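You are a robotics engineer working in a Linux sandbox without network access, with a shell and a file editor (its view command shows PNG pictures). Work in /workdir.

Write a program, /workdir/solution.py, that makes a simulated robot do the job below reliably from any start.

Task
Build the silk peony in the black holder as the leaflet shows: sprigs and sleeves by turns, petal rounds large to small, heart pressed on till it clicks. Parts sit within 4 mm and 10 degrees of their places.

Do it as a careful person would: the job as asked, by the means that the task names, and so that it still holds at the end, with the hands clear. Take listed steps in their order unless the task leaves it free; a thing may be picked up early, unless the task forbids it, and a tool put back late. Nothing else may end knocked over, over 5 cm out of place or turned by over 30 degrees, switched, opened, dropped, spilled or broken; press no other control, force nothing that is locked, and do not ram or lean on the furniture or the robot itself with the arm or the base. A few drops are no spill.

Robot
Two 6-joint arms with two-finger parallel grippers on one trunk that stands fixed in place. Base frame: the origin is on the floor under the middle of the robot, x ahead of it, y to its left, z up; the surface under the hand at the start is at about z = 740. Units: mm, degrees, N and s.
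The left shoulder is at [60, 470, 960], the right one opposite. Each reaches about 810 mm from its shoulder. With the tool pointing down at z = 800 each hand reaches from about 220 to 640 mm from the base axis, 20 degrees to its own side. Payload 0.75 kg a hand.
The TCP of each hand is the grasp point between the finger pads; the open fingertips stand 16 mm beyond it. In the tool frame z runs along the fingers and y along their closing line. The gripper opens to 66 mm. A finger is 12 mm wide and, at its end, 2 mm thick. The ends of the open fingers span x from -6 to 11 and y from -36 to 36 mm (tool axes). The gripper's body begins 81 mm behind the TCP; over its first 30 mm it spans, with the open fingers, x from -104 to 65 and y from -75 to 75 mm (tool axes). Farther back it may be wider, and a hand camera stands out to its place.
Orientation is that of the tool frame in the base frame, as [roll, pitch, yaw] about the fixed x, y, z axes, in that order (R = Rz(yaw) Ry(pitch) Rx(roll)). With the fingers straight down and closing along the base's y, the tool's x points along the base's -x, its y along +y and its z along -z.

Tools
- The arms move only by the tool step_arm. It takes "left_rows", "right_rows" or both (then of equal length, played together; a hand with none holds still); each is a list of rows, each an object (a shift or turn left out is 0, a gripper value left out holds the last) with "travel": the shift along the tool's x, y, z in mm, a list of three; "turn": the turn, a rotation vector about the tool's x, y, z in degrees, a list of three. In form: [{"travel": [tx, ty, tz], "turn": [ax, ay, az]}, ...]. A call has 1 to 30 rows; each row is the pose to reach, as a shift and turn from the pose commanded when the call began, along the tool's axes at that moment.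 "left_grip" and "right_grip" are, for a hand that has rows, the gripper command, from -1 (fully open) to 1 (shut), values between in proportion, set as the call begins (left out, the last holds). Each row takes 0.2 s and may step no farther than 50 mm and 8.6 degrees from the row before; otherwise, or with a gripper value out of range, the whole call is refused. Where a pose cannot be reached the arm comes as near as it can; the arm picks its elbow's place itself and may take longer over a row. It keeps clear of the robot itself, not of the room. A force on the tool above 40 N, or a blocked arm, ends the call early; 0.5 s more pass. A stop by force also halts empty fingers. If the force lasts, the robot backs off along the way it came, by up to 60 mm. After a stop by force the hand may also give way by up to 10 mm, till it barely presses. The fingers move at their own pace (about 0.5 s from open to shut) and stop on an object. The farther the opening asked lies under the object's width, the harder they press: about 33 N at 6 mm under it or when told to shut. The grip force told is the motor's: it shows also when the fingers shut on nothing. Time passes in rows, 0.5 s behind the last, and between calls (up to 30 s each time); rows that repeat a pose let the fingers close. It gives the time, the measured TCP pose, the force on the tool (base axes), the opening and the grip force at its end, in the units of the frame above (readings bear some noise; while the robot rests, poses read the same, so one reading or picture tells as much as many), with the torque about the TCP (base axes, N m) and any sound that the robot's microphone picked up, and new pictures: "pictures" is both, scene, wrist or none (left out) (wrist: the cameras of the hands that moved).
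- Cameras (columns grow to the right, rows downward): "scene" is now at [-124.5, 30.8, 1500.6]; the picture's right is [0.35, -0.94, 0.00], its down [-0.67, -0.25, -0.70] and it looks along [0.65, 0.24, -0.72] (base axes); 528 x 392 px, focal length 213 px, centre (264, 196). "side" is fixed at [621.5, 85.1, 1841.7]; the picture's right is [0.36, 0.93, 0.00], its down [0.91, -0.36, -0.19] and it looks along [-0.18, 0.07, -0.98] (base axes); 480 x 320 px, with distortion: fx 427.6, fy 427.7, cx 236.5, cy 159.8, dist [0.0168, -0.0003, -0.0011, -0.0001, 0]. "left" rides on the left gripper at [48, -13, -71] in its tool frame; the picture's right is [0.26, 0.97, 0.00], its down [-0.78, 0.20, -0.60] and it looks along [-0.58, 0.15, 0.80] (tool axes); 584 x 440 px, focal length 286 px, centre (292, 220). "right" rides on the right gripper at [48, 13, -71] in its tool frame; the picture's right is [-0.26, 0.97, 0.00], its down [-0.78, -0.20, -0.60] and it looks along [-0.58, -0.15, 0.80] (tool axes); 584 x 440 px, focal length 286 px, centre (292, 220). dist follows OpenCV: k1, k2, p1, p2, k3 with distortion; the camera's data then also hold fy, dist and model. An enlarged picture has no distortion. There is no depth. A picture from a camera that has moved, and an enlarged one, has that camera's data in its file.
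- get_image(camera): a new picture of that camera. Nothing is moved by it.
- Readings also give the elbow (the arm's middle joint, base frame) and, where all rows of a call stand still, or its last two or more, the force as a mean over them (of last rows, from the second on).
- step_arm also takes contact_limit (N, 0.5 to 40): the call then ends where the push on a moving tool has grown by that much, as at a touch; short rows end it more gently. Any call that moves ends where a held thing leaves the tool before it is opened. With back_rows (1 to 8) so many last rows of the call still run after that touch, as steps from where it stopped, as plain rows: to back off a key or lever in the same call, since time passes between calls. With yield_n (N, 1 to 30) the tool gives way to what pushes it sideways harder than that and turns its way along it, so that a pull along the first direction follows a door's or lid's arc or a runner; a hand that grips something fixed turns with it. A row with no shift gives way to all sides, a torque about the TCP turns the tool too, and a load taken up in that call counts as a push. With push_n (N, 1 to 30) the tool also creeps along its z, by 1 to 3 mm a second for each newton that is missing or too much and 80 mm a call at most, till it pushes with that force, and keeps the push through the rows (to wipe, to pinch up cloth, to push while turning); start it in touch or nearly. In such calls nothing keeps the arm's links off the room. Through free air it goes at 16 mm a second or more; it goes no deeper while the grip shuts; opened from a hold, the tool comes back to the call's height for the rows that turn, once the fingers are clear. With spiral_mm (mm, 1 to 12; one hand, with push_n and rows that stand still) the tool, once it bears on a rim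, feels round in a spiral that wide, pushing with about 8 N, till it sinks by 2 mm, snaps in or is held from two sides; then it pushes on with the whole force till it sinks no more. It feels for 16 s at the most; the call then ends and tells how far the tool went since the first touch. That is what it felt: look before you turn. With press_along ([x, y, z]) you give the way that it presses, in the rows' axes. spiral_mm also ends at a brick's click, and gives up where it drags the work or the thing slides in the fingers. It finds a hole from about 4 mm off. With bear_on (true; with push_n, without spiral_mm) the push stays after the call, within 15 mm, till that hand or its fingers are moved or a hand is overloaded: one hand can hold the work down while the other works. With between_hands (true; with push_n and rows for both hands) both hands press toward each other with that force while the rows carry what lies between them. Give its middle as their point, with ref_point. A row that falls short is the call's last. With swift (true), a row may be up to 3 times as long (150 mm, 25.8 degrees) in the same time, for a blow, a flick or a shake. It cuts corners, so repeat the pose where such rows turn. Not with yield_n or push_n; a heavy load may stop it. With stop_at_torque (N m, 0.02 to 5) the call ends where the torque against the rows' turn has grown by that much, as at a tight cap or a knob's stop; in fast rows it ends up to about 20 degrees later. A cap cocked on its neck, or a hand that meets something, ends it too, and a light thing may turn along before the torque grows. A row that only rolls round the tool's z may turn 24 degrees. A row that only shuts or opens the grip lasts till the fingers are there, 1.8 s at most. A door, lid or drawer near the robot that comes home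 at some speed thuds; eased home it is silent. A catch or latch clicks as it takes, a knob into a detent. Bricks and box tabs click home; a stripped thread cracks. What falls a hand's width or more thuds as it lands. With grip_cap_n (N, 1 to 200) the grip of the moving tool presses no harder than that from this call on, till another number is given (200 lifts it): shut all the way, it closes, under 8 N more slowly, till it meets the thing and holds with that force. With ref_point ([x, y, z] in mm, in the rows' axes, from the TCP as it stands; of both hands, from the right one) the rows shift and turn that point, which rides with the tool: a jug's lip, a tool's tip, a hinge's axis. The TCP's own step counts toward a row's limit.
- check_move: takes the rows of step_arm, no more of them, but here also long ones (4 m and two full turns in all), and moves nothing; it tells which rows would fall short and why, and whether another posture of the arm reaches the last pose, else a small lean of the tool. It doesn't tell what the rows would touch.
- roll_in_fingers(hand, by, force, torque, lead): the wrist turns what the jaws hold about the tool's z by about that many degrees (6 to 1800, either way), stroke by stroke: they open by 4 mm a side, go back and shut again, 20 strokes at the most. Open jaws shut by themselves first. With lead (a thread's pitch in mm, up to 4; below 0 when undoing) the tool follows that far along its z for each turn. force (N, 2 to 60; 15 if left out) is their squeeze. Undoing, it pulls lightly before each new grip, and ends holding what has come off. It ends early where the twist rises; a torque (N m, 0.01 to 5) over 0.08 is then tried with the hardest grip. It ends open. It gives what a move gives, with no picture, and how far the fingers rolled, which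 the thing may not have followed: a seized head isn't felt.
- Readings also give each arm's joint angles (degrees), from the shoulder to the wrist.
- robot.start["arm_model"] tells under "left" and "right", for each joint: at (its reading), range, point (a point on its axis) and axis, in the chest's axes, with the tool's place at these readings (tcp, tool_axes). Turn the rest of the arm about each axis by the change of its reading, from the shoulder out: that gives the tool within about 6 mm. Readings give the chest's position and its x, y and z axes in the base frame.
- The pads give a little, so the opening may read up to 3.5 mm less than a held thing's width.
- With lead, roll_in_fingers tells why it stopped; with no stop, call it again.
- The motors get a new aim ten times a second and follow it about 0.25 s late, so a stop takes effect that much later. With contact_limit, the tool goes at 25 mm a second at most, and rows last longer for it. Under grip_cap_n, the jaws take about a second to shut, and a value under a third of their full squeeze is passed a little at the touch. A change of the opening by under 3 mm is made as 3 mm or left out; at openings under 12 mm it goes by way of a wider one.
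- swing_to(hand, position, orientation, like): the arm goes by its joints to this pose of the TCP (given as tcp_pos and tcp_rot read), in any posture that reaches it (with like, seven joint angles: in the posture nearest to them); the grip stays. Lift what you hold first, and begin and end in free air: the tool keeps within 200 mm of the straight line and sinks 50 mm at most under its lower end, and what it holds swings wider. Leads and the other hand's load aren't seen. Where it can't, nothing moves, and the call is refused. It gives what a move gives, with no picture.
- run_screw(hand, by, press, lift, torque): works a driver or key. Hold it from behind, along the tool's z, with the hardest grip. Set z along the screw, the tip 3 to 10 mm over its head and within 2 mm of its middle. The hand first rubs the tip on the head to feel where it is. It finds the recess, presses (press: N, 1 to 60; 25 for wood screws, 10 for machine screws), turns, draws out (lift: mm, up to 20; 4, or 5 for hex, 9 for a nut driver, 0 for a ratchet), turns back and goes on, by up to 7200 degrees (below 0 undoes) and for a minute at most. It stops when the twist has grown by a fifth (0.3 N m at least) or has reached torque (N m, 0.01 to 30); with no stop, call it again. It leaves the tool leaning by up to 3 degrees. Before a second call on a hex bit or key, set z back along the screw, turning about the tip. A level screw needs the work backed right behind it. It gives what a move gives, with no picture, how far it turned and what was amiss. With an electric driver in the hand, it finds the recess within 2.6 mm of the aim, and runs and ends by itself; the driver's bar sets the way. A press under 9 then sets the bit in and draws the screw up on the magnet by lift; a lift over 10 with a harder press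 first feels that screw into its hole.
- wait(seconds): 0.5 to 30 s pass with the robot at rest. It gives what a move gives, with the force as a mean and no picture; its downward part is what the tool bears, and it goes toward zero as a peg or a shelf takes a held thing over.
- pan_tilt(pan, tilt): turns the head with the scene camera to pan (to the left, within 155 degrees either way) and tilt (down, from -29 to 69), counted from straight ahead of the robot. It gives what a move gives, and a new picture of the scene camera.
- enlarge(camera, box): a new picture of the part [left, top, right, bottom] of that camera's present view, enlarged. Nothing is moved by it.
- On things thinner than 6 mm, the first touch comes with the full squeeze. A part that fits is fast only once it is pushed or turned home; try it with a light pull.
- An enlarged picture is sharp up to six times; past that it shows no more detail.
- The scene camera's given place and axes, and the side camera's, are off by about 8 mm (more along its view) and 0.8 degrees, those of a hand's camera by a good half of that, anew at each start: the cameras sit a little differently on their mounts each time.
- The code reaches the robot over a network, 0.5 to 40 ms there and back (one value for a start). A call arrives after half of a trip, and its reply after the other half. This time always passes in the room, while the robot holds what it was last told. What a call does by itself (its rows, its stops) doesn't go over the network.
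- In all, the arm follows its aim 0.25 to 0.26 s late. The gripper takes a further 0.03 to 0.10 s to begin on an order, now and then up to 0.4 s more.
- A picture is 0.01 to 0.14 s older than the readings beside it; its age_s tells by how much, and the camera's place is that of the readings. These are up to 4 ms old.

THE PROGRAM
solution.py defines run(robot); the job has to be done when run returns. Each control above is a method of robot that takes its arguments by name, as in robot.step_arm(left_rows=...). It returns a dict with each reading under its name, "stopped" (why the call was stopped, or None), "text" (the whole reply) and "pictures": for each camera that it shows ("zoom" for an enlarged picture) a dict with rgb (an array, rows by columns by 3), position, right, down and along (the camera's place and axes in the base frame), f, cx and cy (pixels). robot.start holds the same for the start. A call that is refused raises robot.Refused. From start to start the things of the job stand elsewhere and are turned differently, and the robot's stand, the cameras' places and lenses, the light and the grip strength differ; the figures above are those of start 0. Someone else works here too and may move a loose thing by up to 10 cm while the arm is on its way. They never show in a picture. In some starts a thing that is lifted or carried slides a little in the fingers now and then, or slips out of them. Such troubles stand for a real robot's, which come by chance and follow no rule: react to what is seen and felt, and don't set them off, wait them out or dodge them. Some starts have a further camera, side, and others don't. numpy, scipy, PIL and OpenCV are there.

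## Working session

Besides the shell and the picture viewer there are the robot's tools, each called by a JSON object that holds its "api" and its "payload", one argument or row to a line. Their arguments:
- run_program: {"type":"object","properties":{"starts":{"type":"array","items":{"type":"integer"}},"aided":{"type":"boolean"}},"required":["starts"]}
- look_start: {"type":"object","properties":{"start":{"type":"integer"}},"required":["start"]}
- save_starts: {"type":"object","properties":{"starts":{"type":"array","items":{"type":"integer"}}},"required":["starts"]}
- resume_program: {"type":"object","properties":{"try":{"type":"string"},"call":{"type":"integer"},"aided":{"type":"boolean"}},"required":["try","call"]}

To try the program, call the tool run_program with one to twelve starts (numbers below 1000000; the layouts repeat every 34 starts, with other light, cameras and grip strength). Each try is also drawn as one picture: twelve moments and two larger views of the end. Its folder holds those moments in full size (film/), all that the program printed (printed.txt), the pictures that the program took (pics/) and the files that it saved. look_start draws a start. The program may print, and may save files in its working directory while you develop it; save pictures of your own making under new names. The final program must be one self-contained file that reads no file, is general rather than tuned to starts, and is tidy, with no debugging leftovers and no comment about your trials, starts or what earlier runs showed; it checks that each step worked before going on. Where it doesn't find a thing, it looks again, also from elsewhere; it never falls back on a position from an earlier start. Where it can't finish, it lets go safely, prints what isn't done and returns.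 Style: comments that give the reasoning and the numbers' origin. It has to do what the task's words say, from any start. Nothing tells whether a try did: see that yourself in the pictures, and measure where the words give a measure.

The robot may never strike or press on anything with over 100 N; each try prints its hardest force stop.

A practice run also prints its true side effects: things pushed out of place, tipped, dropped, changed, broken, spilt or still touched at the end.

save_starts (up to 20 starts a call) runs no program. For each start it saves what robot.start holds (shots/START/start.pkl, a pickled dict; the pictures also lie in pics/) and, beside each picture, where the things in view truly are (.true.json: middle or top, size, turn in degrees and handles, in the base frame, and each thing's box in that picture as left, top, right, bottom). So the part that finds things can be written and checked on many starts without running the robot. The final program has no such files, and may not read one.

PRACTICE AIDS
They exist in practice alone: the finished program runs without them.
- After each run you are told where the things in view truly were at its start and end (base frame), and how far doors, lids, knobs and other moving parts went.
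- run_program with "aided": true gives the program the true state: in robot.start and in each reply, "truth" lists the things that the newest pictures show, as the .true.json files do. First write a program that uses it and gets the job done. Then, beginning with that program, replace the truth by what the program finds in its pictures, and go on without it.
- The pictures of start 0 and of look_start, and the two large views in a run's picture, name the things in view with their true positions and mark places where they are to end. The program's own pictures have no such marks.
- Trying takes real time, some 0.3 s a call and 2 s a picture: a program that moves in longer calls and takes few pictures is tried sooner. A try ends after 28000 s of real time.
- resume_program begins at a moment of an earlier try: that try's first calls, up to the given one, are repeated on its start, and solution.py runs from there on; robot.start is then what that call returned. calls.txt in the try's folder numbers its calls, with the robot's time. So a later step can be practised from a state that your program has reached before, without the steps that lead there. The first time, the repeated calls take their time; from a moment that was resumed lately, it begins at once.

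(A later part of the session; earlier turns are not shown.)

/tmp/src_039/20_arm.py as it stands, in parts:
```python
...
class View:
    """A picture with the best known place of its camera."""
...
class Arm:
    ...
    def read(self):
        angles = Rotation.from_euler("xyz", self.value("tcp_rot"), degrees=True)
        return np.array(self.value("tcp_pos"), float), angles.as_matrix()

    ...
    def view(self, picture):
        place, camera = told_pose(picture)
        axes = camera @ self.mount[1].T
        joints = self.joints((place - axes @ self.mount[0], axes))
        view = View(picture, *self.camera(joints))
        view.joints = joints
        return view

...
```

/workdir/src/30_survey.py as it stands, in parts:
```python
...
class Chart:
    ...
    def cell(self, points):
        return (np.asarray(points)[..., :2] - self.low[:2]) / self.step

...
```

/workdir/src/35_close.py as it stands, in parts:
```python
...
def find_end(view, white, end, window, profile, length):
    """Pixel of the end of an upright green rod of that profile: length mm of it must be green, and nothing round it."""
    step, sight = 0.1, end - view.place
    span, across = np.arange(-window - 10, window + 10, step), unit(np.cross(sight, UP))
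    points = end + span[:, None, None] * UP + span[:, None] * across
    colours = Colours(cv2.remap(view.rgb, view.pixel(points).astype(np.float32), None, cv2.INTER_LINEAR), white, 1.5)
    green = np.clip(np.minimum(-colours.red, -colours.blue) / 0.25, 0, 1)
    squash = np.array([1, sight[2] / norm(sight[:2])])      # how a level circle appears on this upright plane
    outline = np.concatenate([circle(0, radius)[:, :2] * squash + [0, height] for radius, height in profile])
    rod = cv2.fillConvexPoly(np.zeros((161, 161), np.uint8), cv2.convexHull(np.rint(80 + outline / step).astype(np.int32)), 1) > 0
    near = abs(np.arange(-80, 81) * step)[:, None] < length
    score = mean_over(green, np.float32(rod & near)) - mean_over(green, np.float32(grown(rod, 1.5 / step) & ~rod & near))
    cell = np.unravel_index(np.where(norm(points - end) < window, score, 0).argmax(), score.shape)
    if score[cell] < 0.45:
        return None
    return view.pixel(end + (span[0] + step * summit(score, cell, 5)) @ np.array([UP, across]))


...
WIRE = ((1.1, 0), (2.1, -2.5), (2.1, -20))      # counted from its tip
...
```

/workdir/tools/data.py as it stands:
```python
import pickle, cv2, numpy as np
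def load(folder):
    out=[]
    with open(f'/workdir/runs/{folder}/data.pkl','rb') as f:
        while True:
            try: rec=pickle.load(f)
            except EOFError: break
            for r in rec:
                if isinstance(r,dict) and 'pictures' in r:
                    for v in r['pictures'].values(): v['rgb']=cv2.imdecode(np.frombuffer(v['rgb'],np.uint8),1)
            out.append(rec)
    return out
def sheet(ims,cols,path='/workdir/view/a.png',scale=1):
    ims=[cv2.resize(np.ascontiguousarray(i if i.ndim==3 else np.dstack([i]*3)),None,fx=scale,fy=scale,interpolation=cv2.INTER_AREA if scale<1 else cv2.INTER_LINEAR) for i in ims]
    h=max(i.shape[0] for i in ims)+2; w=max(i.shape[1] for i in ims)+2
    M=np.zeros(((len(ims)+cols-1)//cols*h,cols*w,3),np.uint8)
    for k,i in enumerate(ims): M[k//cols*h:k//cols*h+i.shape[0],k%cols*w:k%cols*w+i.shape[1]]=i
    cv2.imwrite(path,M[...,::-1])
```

```bash
cd /workdir && cat src/80_flower.py
```

```text
# ---------------------------------------------------------------- the flower

HOVER = 50      # this far above the tip, a camera level with the tip sees into a hub from 14 degrees below


class Florist(Bench):
    """The left hand threads, since the holder stands on its side; the right hand's camera guides it."""

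    def __init__(self, robot):
        super().__init__(robot)
        self.ring = None                # top of the holder's bore
        self.leaves = None              # direction of the last sprig's leaves
        self.last_entry = None          # aim and tool axes with which the last part met the tip

    def mouth(self):
        """Where the next part has to go in."""
        return self.tip if self.done else self.ring

    def rims(self):
        """Height of the highest thing on the wire."""
        return max([top for _, _, top in self.flower()[1:]], default=SEATS[0])

    def depth(self, part, grasp):
        """How far the part is led in; it slides the rest."""
        if part.kind == "stem":         # the fingers stay 28 mm over the holder
            return 24
        if grasp.width > 15:            # fingers outside the part would wedge in the cup below as they open: 8 mm over its rim
            return TIP - self.rims() + (PAD - grasp.foot) @ grasp.up - 8
        return min(TIP - SEATS[self.done - 1] - 4, 85)      # the wire stays 10 mm off the gripper's body

    def threading_yaw(self, part, grasp, bend, staggered):
        """A yaw at which the left hand can lead the part in, its elbow and wrist bent by that much at least."""
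        out = azimuth_of(self.left.outward(self.tip))
        yaws = out + np.array(sorted(range(-180, 180, 15), key=abs))
        if part.kind == "sprig" and staggered and self.leaves is not None:      # the leaflet turns each sprig by 60 degrees
            yaws = grasp.yaw + self.leaves + 60 - part.yaw + np.array([0, 180])
        for yaw in yaws:
            axes = grasp.upright(yaw)
            ends = [self.left.solve(self.mouth() + height * UP - axes @ grasp.foot, axes) for height in (HOVER + 10, 0, -self.depth(part, grasp))]
            if all(joints is not None and min(joints[2] + 6, joints[4] + 10) > bend and abs(joints[[3, 5]]).max() < 190 - bend for joints in ends):
                return yaw
        return None

    def threading_grasp(self, part, staggered=False):
        """The best way for the left hand to take the part where it stands and thread it; None if there is none."""
        grasps = list(itertools.islice(self.grasps(self.left, part, self.heights(part)), 150))
        for bend, grasp in itertools.product((42, 31), grasps):
            if self.threading_yaw(part, grasp, bend, staggered) is not None:
                return grasp
        return None

    def at_turn(self, part):
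        """The scene as it will be when the last part of this kind is wanted."""
        turns, later = {step: done for done, step in enumerate(STEPS)}, copy.copy(self)
        later.done = turns[part.kind, part.width]
        later.parts = [other for other in self.parts if turns.get((other.kind, other.width), later.done) >= later.done]
        return later

    def set_aside(self, part, arms):
        """Move a part out of the shared patch: to the right, or to where the left hand will get it at its turn."""
        later = self.at_turn(part)
        return self.relocate(part, lambda moved: reach("left", moved.top) > SPAN > reach("right", moved.top) + 100
                             or later.threading_grasp(moved), arms, False)

    def neighbours(self, part, within):
        """The small parts that are no farther from this one's edge, nearest first."""
        gaps = {other: min(norm((other.top - middle)[:2]) - radius for middle, radius, _ in part.discs())
                for other in self.parts if other is not part and other.kind in ("sleeve", "calyx", "stamen", "heart")}
        return sorted((other for other in gaps if gaps[other] < within), key=gaps.get)

    def unblock(self, part):
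        """One move that helps a part which cannot be fetched at its turn. False if there is none.

        Parts only ever go from the right to the shared patch and on to the left, so this comes to an end."""
        if not any(next(self.grasps(arm, part, self.heights(part)), None) for arm in self.arms):
            return part.kind == "round" and self.draw_near(part) or any(self.set_aside(other, self.arms) for other in self.neighbours(part, 70))
        if self.set_aside(part, [self.left]):
            return True
        later = self.at_turn(part)
        crowd = sorted((other for other in later.parts if shared(other.top) and other.kind != "holder"), key=lambda other: other.top[0] + other.top[1] / 2)
        if next(later.grasps(self.right, part, later.heights(part)), None) and any(self.set_aside(other, [self.left]) for other in crowd):
            return True
        return not self.threading_grasp(part) and self.relocate(part, self.threading_grasp)

    def prepare(self):
        """Move what the growing flower would put out of reach, while the table's middle is still open."""
        def blocked(part):
            later = self.at_turn(part)
            return not (later.threading_grasp(part) or later.relocation(part, later.threading_grasp))

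        for _ in range(20):
            parts = sorted((part for part in self.parts if part.kind not in ("holder", "stem")), key=lambda part: reach("left", part.top))
            if not any(blocked(part) and not log("blocked", part) and self.unblock(part) for part in parts):
                break

    def fetch(self, kind, width):
        """Get such a part into the left hand, clearing it and bringing it within reach as needed."""
        if not self.find(kind, width):
            self.search(kind, width)
        for _ in range(8):
            parts = sorted(self.find(kind, width), key=lambda part: reach("left", part.top))
            if not any(map(self.advance, parts)) and not any(map(self.unblock, parts)):
                break
            if self.held:
                return
        raise Trouble(f"the {Part(kind, UP, width=width)} " + ("cannot be reached" if parts else "is not in sight"))

    def advance(self, part):
        """One move toward having the part in the left hand. False if there is none."""
        if part.kind == "sprig" and any(self.set_aside(other, self.arms) for other in self.neighbours(part, 9)):
            return True                 # it may have stood on a leaf
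        for staggered in (True, False) if part.kind == "sprig" else (False,):
            if grasp := self.threading_grasp(part, staggered):
                self.take(self.left, part, grasp)
                return True
            if self.relocate(part, lambda moved: self.threading_grasp(moved, staggered)):
                return True
        return False

    def watch_poses(self):
        """Two postures of the right arm, up to 80 degrees apart, whose camera has the mouth and the part in clear view."""
        arm, room_at, mouth, found = self.right, self.room_for(self.right), self.mouth(), {}
        rise = 180 if not self.done else -12 if self.rims() < TIP - 20 else 0       # into the bore; under the hub; over the rims
        needed = cylinder(mouth, 14, mouth[2] - 10, mouth[2] + HOVER + 8)
        for azimuth in range(10, 130, 5):
            for distance, tilt, swing in itertools.product((205, 230, 260, 300), (78, 66), (0, -12, 12, -22, 22)):
                axes = lean(azimuth + swing, tilt - np.degrees(np.arctan2(max(rise, 0), distance)))
                eye = mouth + rise * UP - distance * heading(azimuth)
                joints = arm.solve(eye - axes @ arm.camera_on_hand(arm.errors)[0], axes)
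                if joints is not None and joints[4] > 20 and arm.sees(joints, needed) and room_at(joints)[0] > 30:
                    found[azimuth] = joints, distance
                    break
        pairs = [(a, b) for a, b in itertools.combinations(found, 2) if b - a >= 35]
        if not pairs:
            raise Trouble("the right hand finds no place to watch from")
        random = np.random.default_rng(self.setbacks)
        pair = min(pairs, key=lambda pair: abs(pair[1] - pair[0] - 80) + sum(found[a][1] for a in pair) / 4 + 30 * self.setbacks * random.uniform())
        log("watch", [(a, found[a][1]) for a in pair])
        return sorted((found[a][0] for a in pair), key=lambda joints: norm(joints - arm.joints()))

    def sight(self):
        """Where the left hand has to bring its grasp's foot, for the part to meet the mouth.

        Both are in the same pictures, so the watching camera's own errors cancel."""
        _, part, grasp = self.held
        arm, mouth, views, feet, mouths, ends = self.right, self.mouth(), [], [], [], []
        arm.set_opening(66)
        for joints in self.watch_poses():
            self.travel(arm, joints)
            views.append(view := arm.look(mouth + HOVER / 2 * UP, 105))
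            feet.append(foot := self.left.point(grasp.foot))        # the waiting arm creeps by a millimetre or two
            if part.kind == "stem":
                mouths.append(match_hole(view, arm.white, Part("holder", mouth), 15, mouth))
                ends.append(find_end(view, arm.white, foot, 15, PROFILE["stem"], 8))
            else:
                mouths.append(find_end(view, arm.white, mouth, 12, WIRE, np.clip(TIP - self.rims() - 1, 2.5, 6)))
                ends.append(match_hole(view, arm.white, part, 26, foot))
            dump("foot", foot, mouth, str(part))
        if any(pixel is None for pixel in mouths):
            raise Trouble(f"the place for the {part} is not in sight")
        if any(pixel is None for pixel in ends):
            raise Trouble(f"the underside of the {part} is not in sight")
        seen, seen_miss = triangulate(views, mouths)
        for view, pixel, foot in zip(views, mouths, feet):
            view.place = seen - view.ray(pixel) * norm(seen - view.place) - foot
        offset, miss = triangulate(views, ends)
        log("sight", part, "mouth", seen - mouth, round(seen_miss, 2), "end", offset, round(miss, 2))
        if miss > 1 or seen_miss > 3:
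            raise Trouble(f"the two views of the {part} disagree")
        self.tip = at_height(seen, TIP)
        if part.kind == "stem":
            self.ring = at_height(seen, mouth[2])
        return seen - offset

    def sink(self, offset, aim, by, axes=None):
        """Lower the left hand's command by so much and steer its point offset over aim. Gives what that then lacks to aim."""
        self.left.approach(offset, at_height(aim, self.left.point(offset)[2] - max(by, 0)), axes, pace=4)
        return aim - self.left.point(offset)

    def line_up(self, offset, aim, axes, tolerance):
        """Come down to just above aim, and straight over it."""
        lack = aim - self.left.point(offset)
        for height in (34, 22, 14, 9, 6, 4):
            lack = self.sink(offset, aim, -lack[2] - height, axes if height > 10 else None)
        for count in range(14):
            if norm(lack[:2]) < tolerance and lack[2] > -3:
                break
            lack = self.sink(offset, aim, min(-lack[2] - 1.5, 0.8))
        log("above", count, lack)
        return lack

    def enter(self, foot, aim, axes):
        """Bring the foot 4 mm past aim. False if it came to rest there instead."""
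        # The 2.2 mm tip finds the 5 mm hole from 1.4 mm off, as the stem finds the bore; most of that is kept for errors of sight.
        lack = self.line_up(foot, aim, axes, 0.45)
        for _ in range(int((12 - lack[2]) / 2.5) + 1):      # the joints' friction alone may hold the hand back by 7 mm
            lack = self.sink(foot, aim, 2.5)
            log("enter", lack, self.left.value("wrist_force"))
            if lack[2] > 4:
                return True
        return False

    def thread(self):
        """Lead the held stem into the holder, or the held part onto the wire, and let go."""
        arm, part, grasp = self.held
        yaws = (self.threading_yaw(part, grasp, bend, staggered) for staggered in (True, False) for bend in (40, 29, 22))
        yaw = next((yaw for yaw in yaws if yaw is not None), None)
        if yaw is None:
            raise Trouble(f"the {part} cannot be held over its place")
        axes = grasp.upright(yaw)
        self.travel(arm, arm.solve(self.mouth() + (HOVER + 10) * UP - axes @ grasp.foot, axes))
        for height in (HOVER + 3, HOVER):
            arm.approach(grasp.foot, self.mouth() + height * UP, axes)
        aim = self.sight()
        if not self.enter(grasp.foot, aim, axes):
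            arm.leave(HOVER * UP)
            raise Trouble(f"the {part} did not go in")
        depth, slope = self.depth(part, grasp), (self.ring - self.tip) / (TIP - self.ring[2]) * [1, 1, 0]     # the stem may lean
        lack = aim - arm.point(grasp.foot)
        for _ in range(int(depth / 12) + 2):
            if lack[2] < depth - 3:
                lack = self.sink(grasp.foot, aim + slope * lack[2], min(depth - lack[2] - 1, 12))
        log("led", depth, aim - arm.point(grasp.foot))
        if part.kind == "sprig":
            self.leaves = part.yaw + yaw - grasp.yaw
        self.last_entry = aim, axes
        self.done += 1
        self.let_go(30 * UP - 70 * heading(yaw) if part.kind == "stem" else (TIP + 40 - arm.point(PAD)[2]) * UP)

    def confirm(self):
        """The scene camera must show a hub where the last part belongs, not the bare wire; else that step is undone."""
        for arm in self.arms:
            self.park(arm)
        done, view = self.done, self.scene_view(at_height(self.tip, SEATS[self.done - 1]), 140)
        dump("portrait", Rec.n, self.scene, self.white, self.tip, self.ring, SEATS[self.done - 1])
        blue = Colours(view.rgb, self.white).blue
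        while self.done:
            top = self.ring + (self.tip - self.ring) * (SEATS[self.done - 1] - self.ring[2]) / (TIP - self.ring[2])
            line = top + np.arange(-12, 12, 0.5)[:, None] * unit(np.cross(top - view.place, UP))
            width = 0.5 * (ndimage.map_coordinates(blue, view.pixel(line).T[::-1], order=1) < -0.12).sum()
            log("confirm", STEPS[self.done - 1], width)
            if width > 8:               # hubs are green or gold and 11 mm wide or more, the wire is 4; all round them has more blue
                break
            self.done -= 1
        if self.done < done:
            raise Trouble(f"the {STEPS[self.done][0]} is not in its place")

    def press(self):
        """The heart slides on by 7 mm of its 11. Shut fingers push it the rest, harder and harder, till it clicks."""
        arm, (aim, axes) = self.left, self.last_entry
        corner = PAD + [np.clip(-30 * axes[2, 0], -4.5, 4.5), 0, 0]      # the lowest edge of the leaning fingertips
        aim = aim + (HUB_HEIGHT["heart"] - 6) * UP
        arm.set_opening(0, grip_cap_n=200)
        self.travel(arm, arm.solve(aim + HOVER * UP - axes @ corner, axes))
        self.line_up(corner, aim, axes, 0.8)
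        for count in range(30):
            lack = self.sink(corner, aim, 2.5)
            log("press", lack, arm.value("wrist_force"), arm.command[0][2] - arm.read()[0][2])
            clicked = "click" in self.link.reply["text"]
            if clicked or lack[2] > 10 or norm(arm.value("wrist_force")) > 37:      # it has slid off, or the robot would stop
                break
        arm.leave(HOVER * UP)
        if not clicked:
            raise Trouble("the heart did not click")

    def set_down(self):
        """Put what a hand holds on the nearest free place."""
        arm, part, grasp = self.held
        place = self.free_place(arm, part, grasp, lambda moved: True, True)
        if place is None:
            raise Trouble(f"there is no place to put the {part} down")
        self.put(*place)

    def recover(self):
        """Get the hands clear and see anew how things stand."""
        for arm in self.arms:
            if not (self.holds() and arm is self.held[0]):
                arm.load = arm.load[:0]
                if arm.opening() < 15:
                    arm.set_opening(22)
            if arm.point(PAD)[2] < TABLE + 60:
                arm.leave(75 * UP)
            elif self.done and norm((arm.point(PAD) - self.tip)[:2]) < 40 and arm.point(PAD)[2] < TIP + 40:
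                arm.leave((TIP + 55 - arm.point(PAD)[2]) * UP)      # up along the wire
            arm.settle()
        if not self.holds():
            self.held = None
        if self.done:
            self.confirm()
        self.survey(self.scene_views())
        if self.held and (self.held[0] is self.right or self.setbacks % 2 == 0):        # a new grip may do better
            self.set_down()

    def step(self):
        if not self.done:
            if not self.find("holder"):
                raise Trouble("the holder is not in sight")
            self.ring = self.find("holder")[0].top
            self.tip = at_height(self.ring, TIP)
        if not self.held:
            if not self.done:
                self.prepare()
            self.fetch(*STEPS[self.done])
        self.thread()
        self.confirm()

    def attempt(self, action):
        """Up to five tries, each after a new look at things."""
        for self.setbacks in range(5):
            try:
                if self.setbacks:
                    self.recover()
                return action()
            except (Trouble, self.robot.Refused) as trouble:
                log("TROUBLE", trouble)
                last = trouble
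        raise Trouble(last)
```

```bash
cd /workdir && cat tools/pics.py tools/l.sh tools/s.sh tools/env.py tools/ed.py tools/tend.py tools/b2.sh; ls runs | tail -12; tail -22 runs/042_start5/log.txt | cut -c1-220
```

```text
# usage: pics.py run cols scale camera from to [rot]
exec(open('/workdir/tools/env.py').read())
run,cols,sc,cam=sys.argv[1],int(sys.argv[2]),float(sys.argv[3]),sys.argv[4]
sel=set()
for a in sys.argv[5].split(','):
    a=[int(v) for v in a.split('-')]; sel|=set(range(a[0],a[-1]+1))
gain=float(sys.argv[6]) if len(sys.argv)>6 else 1
ims=[]
for r in load(run):
    if r[0] in('enlarge','get_image') and r[1] in sel and cam in('any',r[2]['camera']):
        p=list(r[3]['pictures'].values())[0]; I=p['rgb']
        if p['down'][2]>0.3 and abs(p['along'][2])<.7: I=I[::-1,::-1]
        I=np.clip(I*gain,0,255).astype(np.uint8); cv2.putText(I,str(r[1]),(4,28),0,1,(255,255,0),2); ims.append(I)
sheet(ims,cols,scale=sc); print(len(ims))
cd /workdir; grep -v -e survey -e travel -e calibrated -e '^  *[-0-9]' ${4:+-E -e "$4"} runs/${3:-$(ls runs | tail -1)}/log.txt | cut -c1-${2:-200} | tail -n ${1:-60}
# summary of a batch
cd /workdir; for d in runs/$1_*; do echo "== $d: $(grep -c gripped $d/log.txt) grips, last $(grep confirm $d/log.txt | tail -1 | cut -d' ' -f4-)"; grep -E "TROUBLE|Error|Trouble:|DONE|click|SHORT|NOT" $d/log.txt | grep -v 'raise ' | cut -c1-${3:-150} | tail -n ${2:-8}; done
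import sys,glob; sys.path.insert(0,'/workdir/tools')
from data import *
for f in sorted(glob.glob('/workdir/src/[0-9]*.py')): exec(compile(open(f).read(),f,'exec'))
np.set_printoptions(precision=2, suppress=True, linewidth=200)
def log(*a): print(*a)
def truths(D):
    T={}
    for r in D:
        for x in r:
            if isinstance(x,dict):
                for t in x.get('truth',[]): T[(t['name'],tuple(t['centre']))]=t
    return list(T.values())
def sub(path,*pairs):
    path='/workdir/src/'+path; s=open(path).read()
    for a,b in zip(pairs[::2],pairs[1::2]):
        assert s.count(a)==1,(s.count(a),a[:70]); s=s.replace(a,b)
    open(path,'w').write(s)
def between(path,a,b,new):
    path='/workdir/src/'+path; s=open(path).read(); assert s.count(a)==1,(s.count(a),a)
    i=s.index(a); j=s.index(b,i+1) if b else len(s); open(path,'w').write(s[:i]+new+s[j:])
exec(open('/workdir/tools/env.py').read())
exec(open("/tmp/ft.py").read())
run=sys.argv[1]
D=load(run); pics={r[1]:r[3] for r in D if r[0] in('enlarge','get_image')}
for r in D:
    if r[0]=='view': last=r
    if r[0]=='foot':
        v=View(list(pics[last[1]]['pictures'].values())[0],last[3],last[4])
        p=find_end(v,last[5],r[2],12,WIRE,2.5 if r[3] in('heart','stamen') else 6); q=find_tip(v,last[5],r[2],12,2.5 if r[3] in('heart','stamen') else 6)
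        print(r[3],None if p is None else (p-q).round(1),end='; ')
cd /workdir; cat src/[0-9]*.py src/dev_head.py "$@" > solution.py; python3 -m py_compile solution.py
041_start17
041_start18
041_start19
041_start3
041_start6
041_start8
042_start1
042_start11
042_start2
042_start22
042_start31
042_start5
1130 1594s down [-0.27  0.95 -0.01] [-0.14 -0.14  0.05] [3.7 4.2 4.5 4.  4.9 4.8 4.6]
1133 1598s travel left [ 50.45  12.96 116.37 -10.2   28.6   17.47] 1
1137 1602s outline stamen [343.19  58.73 746.64] [-0.01  0.    1.  ] 0.19356398021956137
1137 1602s inspect stamen [343.19  58.73 746.64] [ 0.19 -1.27 -0.36] 0.19356398021956137
1144 1609s down [-0.78  0.11 -0.46] [ 0.06  0.26 -0.23] [3.5 5.  4.3 5.1 4.3 4.2 4.5]
1145 1611s gripped stamen 19.8 -40.384858296232345 24 [-0.41 -0.   -0.91] [12.16 -0.   24.6 ]
1146 1612s travel left [40.42 29.35 48.47 -1.13 79.13 -0.18] 2
1150 1618s watch [(25, 205), (95, 205)]
1150 1618s travel right [  29.33   41.58   64.8    82.7    61.16 -103.39] 1
1152 1623s travel right [ 68.54  24.14  90.88 -87.41  23.86  97.72] 1
1154 1628s TROUBLE the place for the stamen is not in sight
1154 1628s Traceback (most recent call last):
  File "solution.py", line 1611, in guarded
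    try: f(Rec(robot))
         ~^^^^^^^^^^^^
  File "solution.py", line 1616, in main
    while B.done<len(STEPS): B.attempt(B.step)
                             ~~~~~~~~~^^^^^^^^
  File "solution.py", line 1586, in attempt
    raise Trouble(last)
<run_path>.Trouble: the place for the stamen is not in sight
```

```bash
cd /workdir && python3 tools/pics.py runs/042_start5 3 0.8 right 990-1130 1.2; grep -E "watch|sight" runs/042_start5/log.txt | tail -14 | cut -c1-160
```

```text
889 1263s sight 56 mm petal round mouth [0.13 0.63 0.74] 1.44 end [3.44 0.32 1.04] 0.34
950 1344s watch [(25, 205), (105, 205)]
954 1355s sight 42 mm petal round mouth [ 0.15 -0.05  1.57] 0.85 end [ 3.35 -0.18  1.96] 0.29
1018 1440s watch [(25, 205), (105, 205)]
1022 1451s TROUBLE the place for the stamen is not in sight
1039 1470s watch [(25, 205), (105, 205)]
1043 1481s TROUBLE the place for the stamen is not in sight
1084 1530s watch [(25, 205), (95, 205)]
1088 1540s TROUBLE the place for the stamen is not in sight
1105 1559s watch [(25, 205), (105, 205)]
1109 1570s TROUBLE the place for the stamen is not in sight
1150 1618s watch [(25, 205), (95, 205)]
1154 1628s TROUBLE the place for the stamen is not in sight
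<run_path>.Trouble: the place for the stamen is not in sightTraceback (most recent call last):
  File "/workdir/tools/pics.py", line 9, in <module>
    for r in load(run):
             ~~~~^^^^^
  File "/workdir/tools/data.py", line 4, in load
    with open(f'/workdir/runs/{folder}/data.pkl','rb') as f:
         ~~~~^^^^^^^^^^^^^^^^^^^^^^^^^^^^^^^^^^^^^^^^^
FileNotFoundError: [Errno 2] No such file or directory: '/workdir/runs/runs/042_start5/data.pkl'
```

View /workdir/view/a.png

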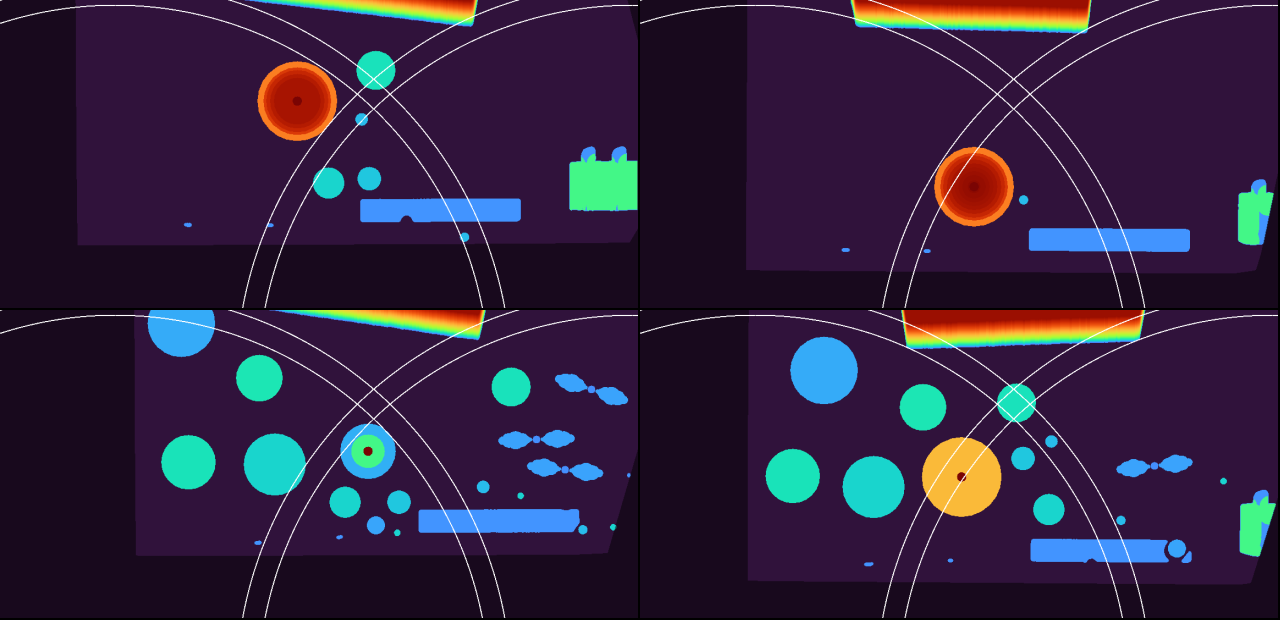

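```bash
cd /workdir && python3 tools/pics.py 042_start5 3 0.8 right 950-1090 1.2
```

```text
10
```

View /workdir/view/a.png

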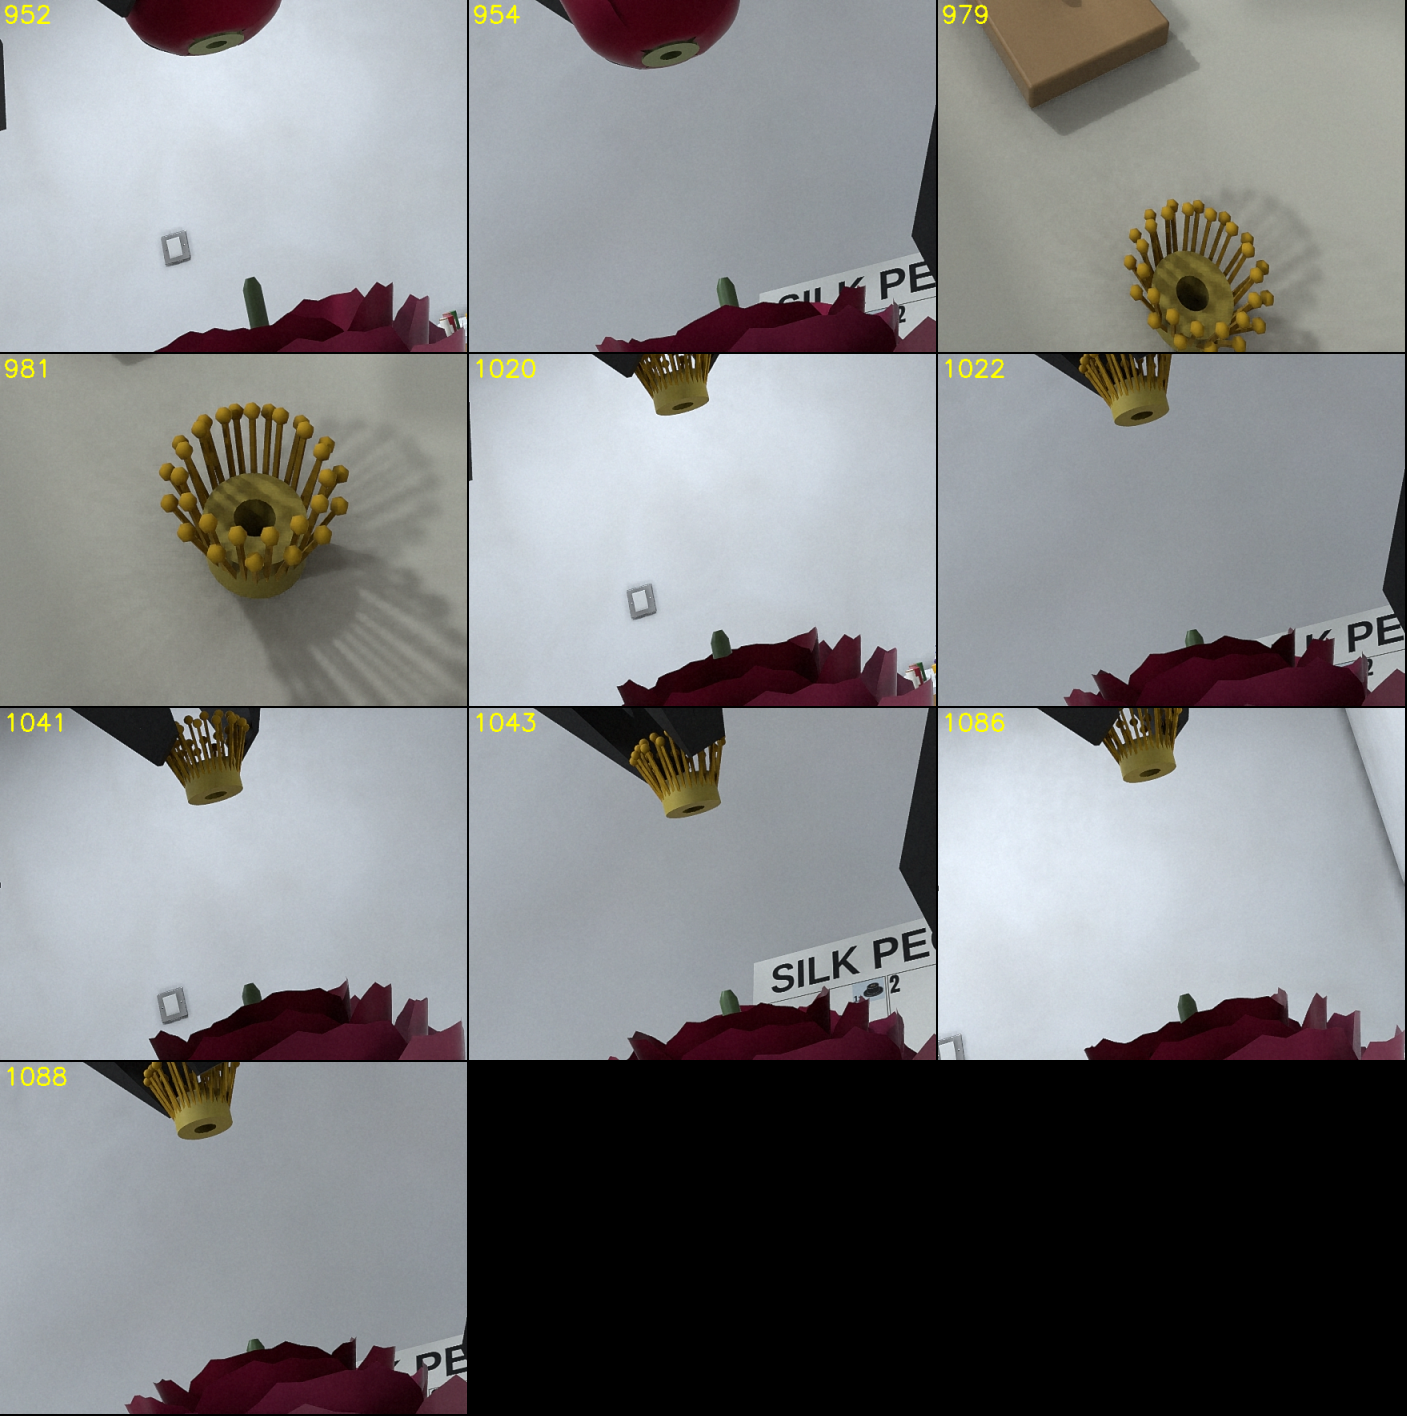

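```bash
cd /workdir && python3 tools/pics.py 042_start11 3 0.8 right 1150-1330 1.2; cat > tools/tend.py <<'E'
exec(open('/workdir/tools/env.py').read())
import inspect
src=open('/workdir/src/35_close.py').read().replace("    if score[cell] < 0.45:","    print('score %.2f'%score[cell],'green %.2f'%green[cell[0]-20,cell[1]], 'rb',colours.red[cell[0]-20,cell[1]].round(2),colours.blue[cell[0]-20,cell[1]].round(2),'cam dz %.0f'%(view.place[2]-end[2]),end=' ')\n    if score[cell] < 0.45:")
exec(src)
for run in sys.argv[1:]:
  D=load(run); pics={r[1]:r[3] for r in D if r[0] in('enlarge','get_image')}
  for r in D:
    if r[0]=='view': last=r
    if r[0]=='foot' and r[3] in ('heart','stamen','42 mm petal round','calyx'):
        v=View(list(pics[last[1]]['pictures'].values())[0],last[3],last[4])
        p=find_end(v,last[5],r[2],12,WIRE,2.5 if r[3] in('heart','stamen') else 6)
        print(run,last[1],r[3],p)
E
python3 tools/tend.py 042_start5 042_start11 042_start1
```

```text
12
score 0.68 green 0.87 rb -0.22 -0.32 cam dz -11 042_start5 567 calyx [270.85  91.13]
score 0.74 green 0.83 rb -0.21 -0.23 cam dz -29 042_start5 569 calyx [270.23  90.53]
score 0.49 green 0.68 rb -0.17 -0.25 cam dz 1 042_start5 952 42 mm petal round [270.75  90.06]
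score 0.58 green 0.67 rb -0.18 -0.17 cam dz -17 042_start5 954 42 mm petal round [265.87  91.64]
score 0.57 green 0.81 rb -0.2 -0.27 cam dz 1 042_start5 1020 stamen [271.88  89.92]
score 0.65 green 0.70 rb -0.18 -0.18 cam dz -17 042_start5 1022 stamen [265.94  91.97]
score 0.54 green 0.74 rb -0.18 -0.26 cam dz -10 042_start5 1041 stamen [271.41  90.79]
score 0.70 green 0.66 rb -0.17 -0.16 cam dz -3 042_start5 1043 stamen [261.68  83.79]
score 0.54 green 0.75 rb -0.19 -0.27 cam dz -9 042_start5 1086 stamen [274.67  77.98]
score 0.48 green 0.57 rb -0.14 -0.18 cam dz -25 042_start5 1088 stamen [266.92  92.76]
score 0.52 green 0.66 rb -0.16 -0.26 cam dz -11 042_start5 1107 stamen [269.62  89.71]
score 0.69 green 0.66 rb -0.18 -0.17 cam dz -2 042_start5 1109 stamen [261.13  81.7 ]
score 0.54 green 0.78 rb -0.19 -0.26 cam dz -10 042_start5 1152 stamen [276.11  78.97]
score 0.47 green 0.58 rb -0.15 -0.2 cam dz -26 042_start5 1154 stamen [268.22  93.26]
score 0.68 green 0.85 rb -0.21 -0.33 cam dz -11 042_start11 699 calyx [255.85  73.01]
score 0.72 green 0.81 rb -0.2 -0.23 cam dz -19 042_start11 702 calyx [264.43  82.68]
score 0.49 green 0.65 rb -0.16 -0.27 cam dz 2 042_start11 1116 42 mm petal round [254.73  69.96]
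score 0.63 green 0.77 rb -0.19 -0.22 cam dz 2 042_start11 1118 42 mm petal round [238.21  74.52]
score 0.58 green 0.67 rb -0.17 -0.26 cam dz 1 042_start11 1166 stamen [254.01  68.15]
score 0.68 green 0.80 rb -0.2 -0.22 cam dz 2 042_start11 1168 stamen [236.37  76.21]
score 0.07 green 0.00 rb 0.15 -0.68 cam dz 1 042_start11 1232 heart None
score 0.17 green 0.09 rb -0.02 -0.33 cam dz 1 042_start11 1234 heart None
score 0.07 green 0.00 rb 0.08 -0.15 cam dz -8 042_start11 1253 heart None
score 0.11 green 0.00 rb 0.23 -1.17 cam dz -13 042_start11 1255 heart None
score 0.10 green 0.00 rb 0.17 -0.79 cam dz -9 042_start11 1300 heart None
score 0.10 green 0.00 rb 0.22 -1.1 cam dz -17 042_start11 1302 heart None
score 0.06 green 0.00 rb 0.18 -0.28 cam dz -9 042_start11 1321 heart None
score 0.11 green 0.00 rb 0.23 -1.14 cam dz -12 042_start11 1323 heart None
score 0.11 green 0.00 rb 0.14 -0.67 cam dz -8 042_start11 1365 heart None
score 0.10 green 0.00 rb 0.23 -1.14 cam dz -13 042_start11 1367 heart None
score 0.68 green 0.96 rb -0.24 -0.32 cam dz -11 042_start1 611 calyx [260.89  81.9 ]
score 0.76 green 0.93 rb -0.23 -0.24 cam dz -35 042_start1 613 calyx [256.72  93.63]
score 0.50 green 0.76 rb -0.19 -0.25 cam dz -11 042_start1 1038 42 mm petal round [259.07  82.27]
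score 0.65 green 0.77 rb -0.2 -0.19 cam dz -36 042_start1 1040 42 mm petal round [261.25  90.95]
score 0.56 green 0.93 rb -0.23 -0.27 cam dz -10 042_start1 1101 stamen [255.16  82.88]
score 0.24 green 0.00 rb 1.69 0.71 cam dz -35 042_start1 1103 stamen None
score 0.57 green 0.76 rb -0.19 -0.26 cam dz -9 042_start1 1122 stamen [257.77  81.43]
score 0.19 green 0.00 rb 1.61 0.59 cam dz -37 042_start1 1124 stamen None
score 0.71 green 0.74 rb -0.18 -0.22 cam dz -10 042_start1 1169 stamen [256.98  88.01]
score 0.57 green 0.85 rb -0.21 -0.26 cam dz -30 042_start1 1171 stamen [254.67  91.39]
score 0.58 green 0.82 rb -0.21 -0.27 cam dz -10 042_start1 1190 stamen [256.67  83.1 ]
score 0.15 green 0.00 rb 1.77 0.73 cam dz -34 042_start1 1192 stamen None
score 0.69 green 0.77 rb -0.19 -0.22 cam dz -8 042_start1 1237 stamen [255.41  89.28]
score 0.55 green 0.72 rb -0.18 -0.27 cam dz -10 042_start1 1239 stamen [257.9   84.15]
```

View /workdir/view/a.png

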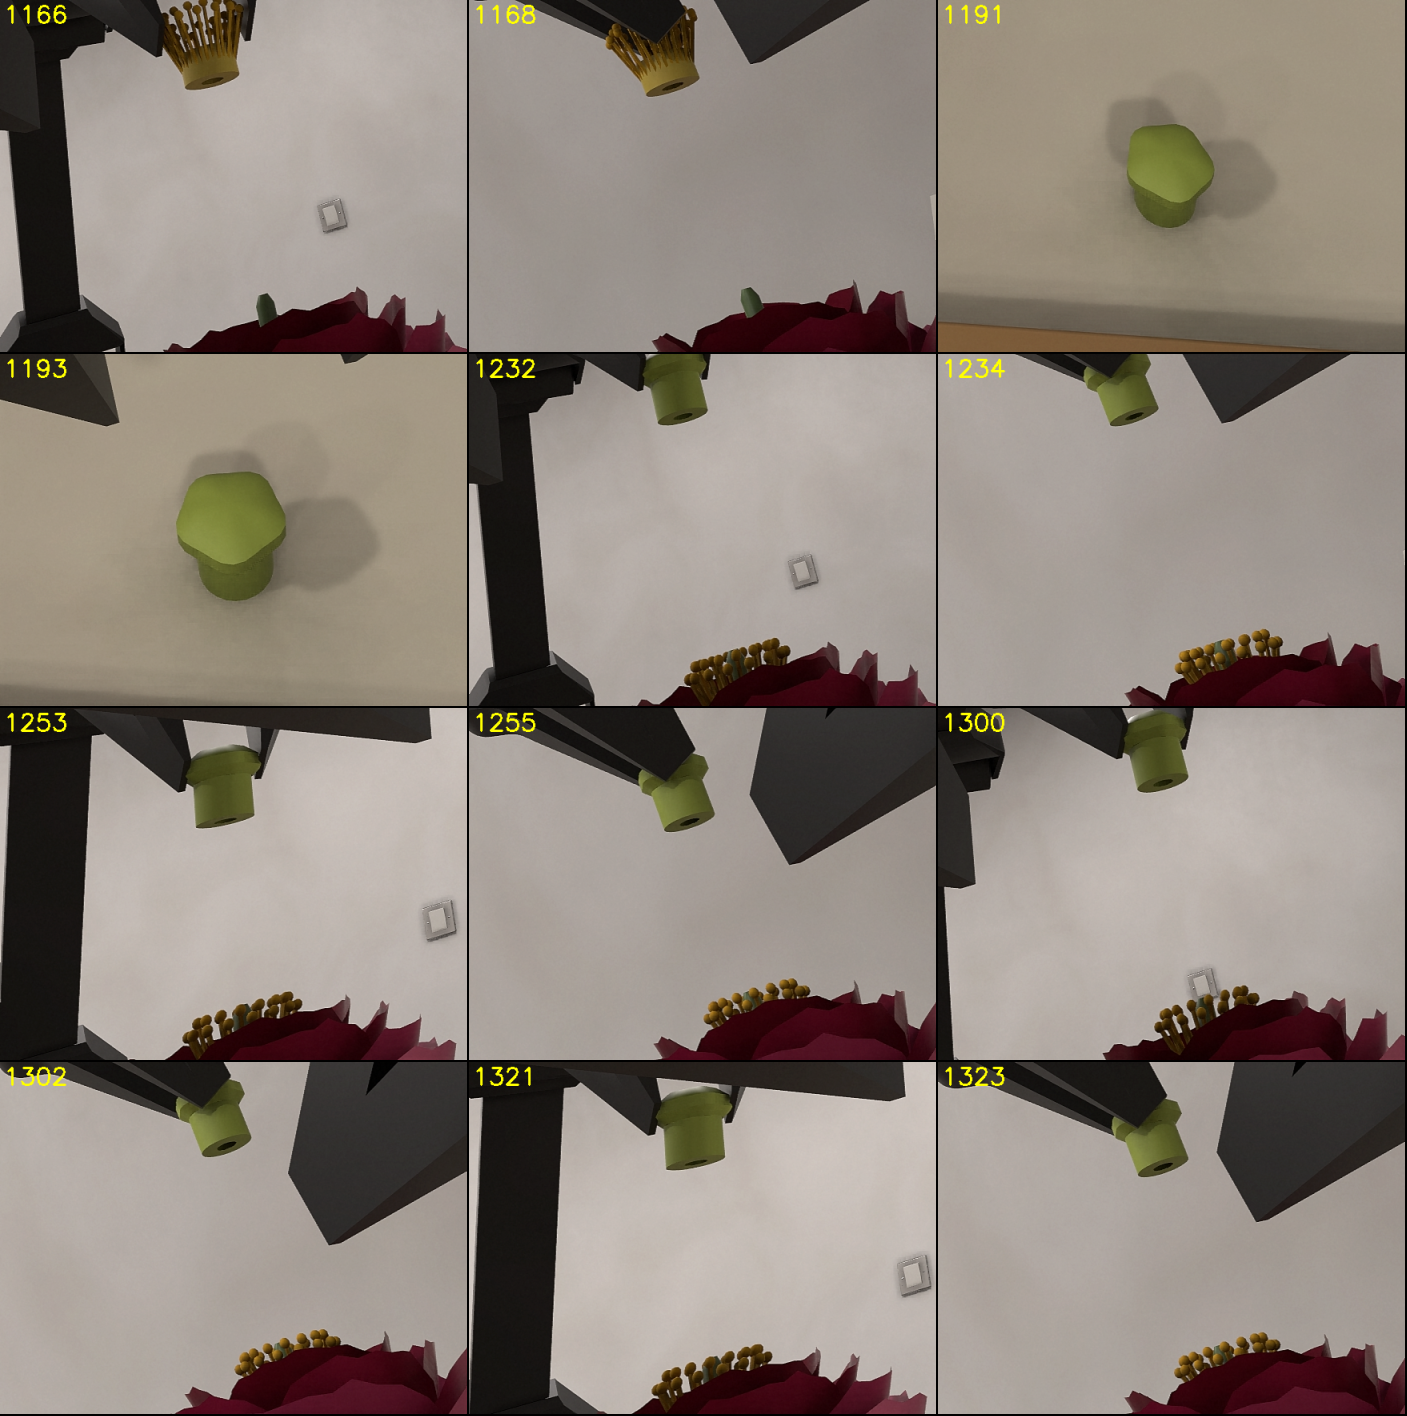

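```bash
cd /workdir && sh tools/l.sh 40 170 042_start2 'enter|Trace|File|~|\^' | head -34; python3 tools/pics.py 042_start2 4 0.6 any 235-300 1.2; cp view/a.png view/b.png;  sh tools/l.sh 42 170 042_start31 'enter|Trace|File|~|\^' | head -36; python3 tools/pics.py 042_start31 4 0.6 any 245-310 1.2
```

```text
116 186s inspect sprig [ 396.32 -234.1   747.49] [ 0.58  0.92 -1.27] 0.0910742237670614
123 193s down [-0.52 -0.84  0.  ] [ 0.31  0.05 -0.06] [4.2 4.8 5.1 5.  5.6 5.4 4.6]
124 194s gripped sprig 14.0 76.0 18 [-0.31 -0.   -0.95] [ 5.73  0.   18.  ]
132 205s down [ 0.59 -0.47 -0.79] [-0.05  0.14  0.46] [3.3 3.7 4.  3.9 4.4 3.7]
140 221s inspect sprig [331.46  14.71 748.98] [-2.54 -0.29  0.48] 0.15178203380822622
147 227s down [0.2  0.19 1.12] [-0.1  -0.29  0.02] [5.1 5.7 5.9 7.  6.8 5.  8.1]
148 228s gripped sprig 14.0 286.0 34 [-0.56  0.   -0.83] [ 7.51  0.   16.65]
153 236s watch [(10, 205), (90, 205)]
157 248s sight sprig mouth [-0.45 -0.28  0.24] 0.03 end [-0.69 -1.01  0.04] 0.1
173 260s above 10 [ 0.14  0.17 -2.74]
186 274s led 85 [ 0.18 -0.1  84.23]
191 287s confirm ('sprig', 0) 15.5
196 297s outline sleeve [ 289.59 -114.45  768.43] [0.01 0.09 1.  ] 0.2768966649354018
196 297s inspect sleeve [ 289.59 -114.45  768.43] [-0.08 -0.79 -1.3 ] 0.2768966649354018
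202 303s down [ 0.08  0.21 -0.64] [ 0.26 -0.09  0.07] [3.7 3.5 3.5 4.3 4.4 4.6]
203 304s gripped sleeve 9.4 -83.52043606654777 34 [-0.56  0.   -0.83] [13.32 -0.   24.83]
208 312s watch [(10, 205), (90, 205)]
212 322s sight sleeve mouth [0.17 0.02 0.35] 0.03 end [ 0.86 -1.78  0.52] 0.12
232 339s above 13 [ 0.33 -0.17 -0.39]
244 352s led 85 [ 0.18  0.8  83.87]
249 366s confirm ('sleeve', 0) 14.5
249 366s relocate sprig right [ 464.24 -259.04  748.65] [334.   15.  748.5] 103.0
254 374s inspect sprig [ 464.41 -258.68  748.47] [ 0.17  0.36 -0.19] 0.1547723406965436
262 381s down [-0.38 -0.14  0.58] [ 0.38 -0.41  0.16] [3.9 4.2 4.5 4.6 5.3 4.7 5.1 3. ]
263 382s gripped sprig 14.0 88.0 18 [-0.32 -0.   -0.95] [ 4.55  0.   17.88]
272 394s down [-1.15 -0.1  -0.41] [0.43 0.22 0.26] [3.6 3.8 3.8 4.6 5.2 3.5 4.4]
280 410s TROUBLE the sprig is not where it was
285 418s confirm ('sleeve', 0) 14.5
298 428s TROUBLE the sprig is not where it was
303 436s confirm ('sleeve', 0) 14.5
316 446s TROUBLE the sprig is not where it was
321 453s confirm ('sleeve', 0) 14.5
334 463s TROUBLE the sprig is not where it was
339 471s confirm ('sleeve', 0) 14.5
16
130 197s down [ 0.86 -0.36  0.57] [ 0.12  0.11 -0.42] [4.4 4.  4.5 4.4 4.9 4.9 5.6]
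131 198s gripped sprig 13.9 96.0 18 [-0.31 -0.   -0.95] [ 5.76 -0.   17.7 ]
140 210s down [-0.82 -0.32  0.32] [ 0.47 -0.   -0.1 ] [2.9 3.9 4.8 4.1 4.4 4.6 5. ]
148 225s inspect sprig [332.68 -45.43 744.82] [-1.32  2.57 -3.68] 0.13583207188827368
154 231s down [-0.96  0.07 -0.57] [-0.29 -0.36 -0.1 ] [4.7 3.5 4.6 4.2 4.2 4.3]
155 232s gripped sprig 13.9 231.0 43 [-0.68  0.   -0.73] [ 9.11 -0.   18.22]
160 240s watch [(15, 205), (95, 205)]
165 253s sight sprig mouth [ 0.28 -1.23  0.06] 0.08 end [ 0.02 -2.14  3.72] 0.03
180 265s above 9 [ 0.42  0.04 -0.72]
192 278s led 85 [ 0.03  0.15 84.28]
197 292s confirm ('sprig', 0) 16.0
202 300s outline sleeve [ 424.41 -132.92  760.  ] [ 0. -0.  1.] 0.18888434177638436
202 300s inspect sleeve [ 424.41 -132.92  760.  ] [-1.56  3.   -2.49] 0.18888434177638436
209 308s down [-0.96 -0.31 -0.57] [-0.14  0.12 -0.23] [3.2 4.4 4.2 4.8 4.8 3.1 2.3]
210 308s gripped sleeve 9.2 -43.868500760815145 43 [-0.68 -0.   -0.73] [14.51 -0.   23.05]
215 316s watch [(15, 205), (95, 205)]
219 327s sight sleeve mouth [-0.51  0.02  0.05] 0.42 end [ 4.61 -6.74 -0.23] 0.09
235 341s above 10 [ 0.02  0.31 -2.74]
248 354s led 85 [ 0.91 -0.61 84.  ]
253 368s confirm ('sleeve', 0) 15.5
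253 368s relocate sprig right [ 399.55 -384.66  749.35] [361.   42.  748.5] 88.0
258 380s inspect sprig [ 401.85 -383.24  746.33] [ 2.29  1.42 -3.02] 0.10208029158300744
265 387s down [ 0.13 -0.47  0.04] [-0.4   0.04 -0.45] [4.2 4.7 5.1 4.9 4.8 4.9 4.6]
266 388s gripped sprig 13.9 88.0 18 [-0.3  -0.   -0.95] [ 5.2   0.   18.56]
275 400s down [0.18 0.72 0.48] [-0.24  0.06  0.34] [3.5 3.3 3.8 3.1 3.2 3.5 4.8]
283 414s inspect sprig [368.08  54.59 733.11] [  7.08  12.59 -15.39] 0.06936940701779874
287 420s down [ -3.21   2.89 -19.75] [-0.33 -1.45 -0.33] [ 2.8  7.5 16.6 27.6]
288 421s gripped sprig 0.0 48.0 43 [-0.69 -0.   -0.72] [21.41  0.   31.55]
288 421s TROUBLE the sprig was not gripped
294 430s confirm ('sleeve', 0) 15.5
307 441s TROUBLE the sprig is not where it was
312 450s confirm ('sleeve', 0) 15.0
325 461s TROUBLE the sprig is not where it was
330 470s confirm ('sleeve', 0) 15.0
343 481s TROUBLE the sprig is not where it was
348 489s confirm ('sleeve', 0) 15.5
16
```

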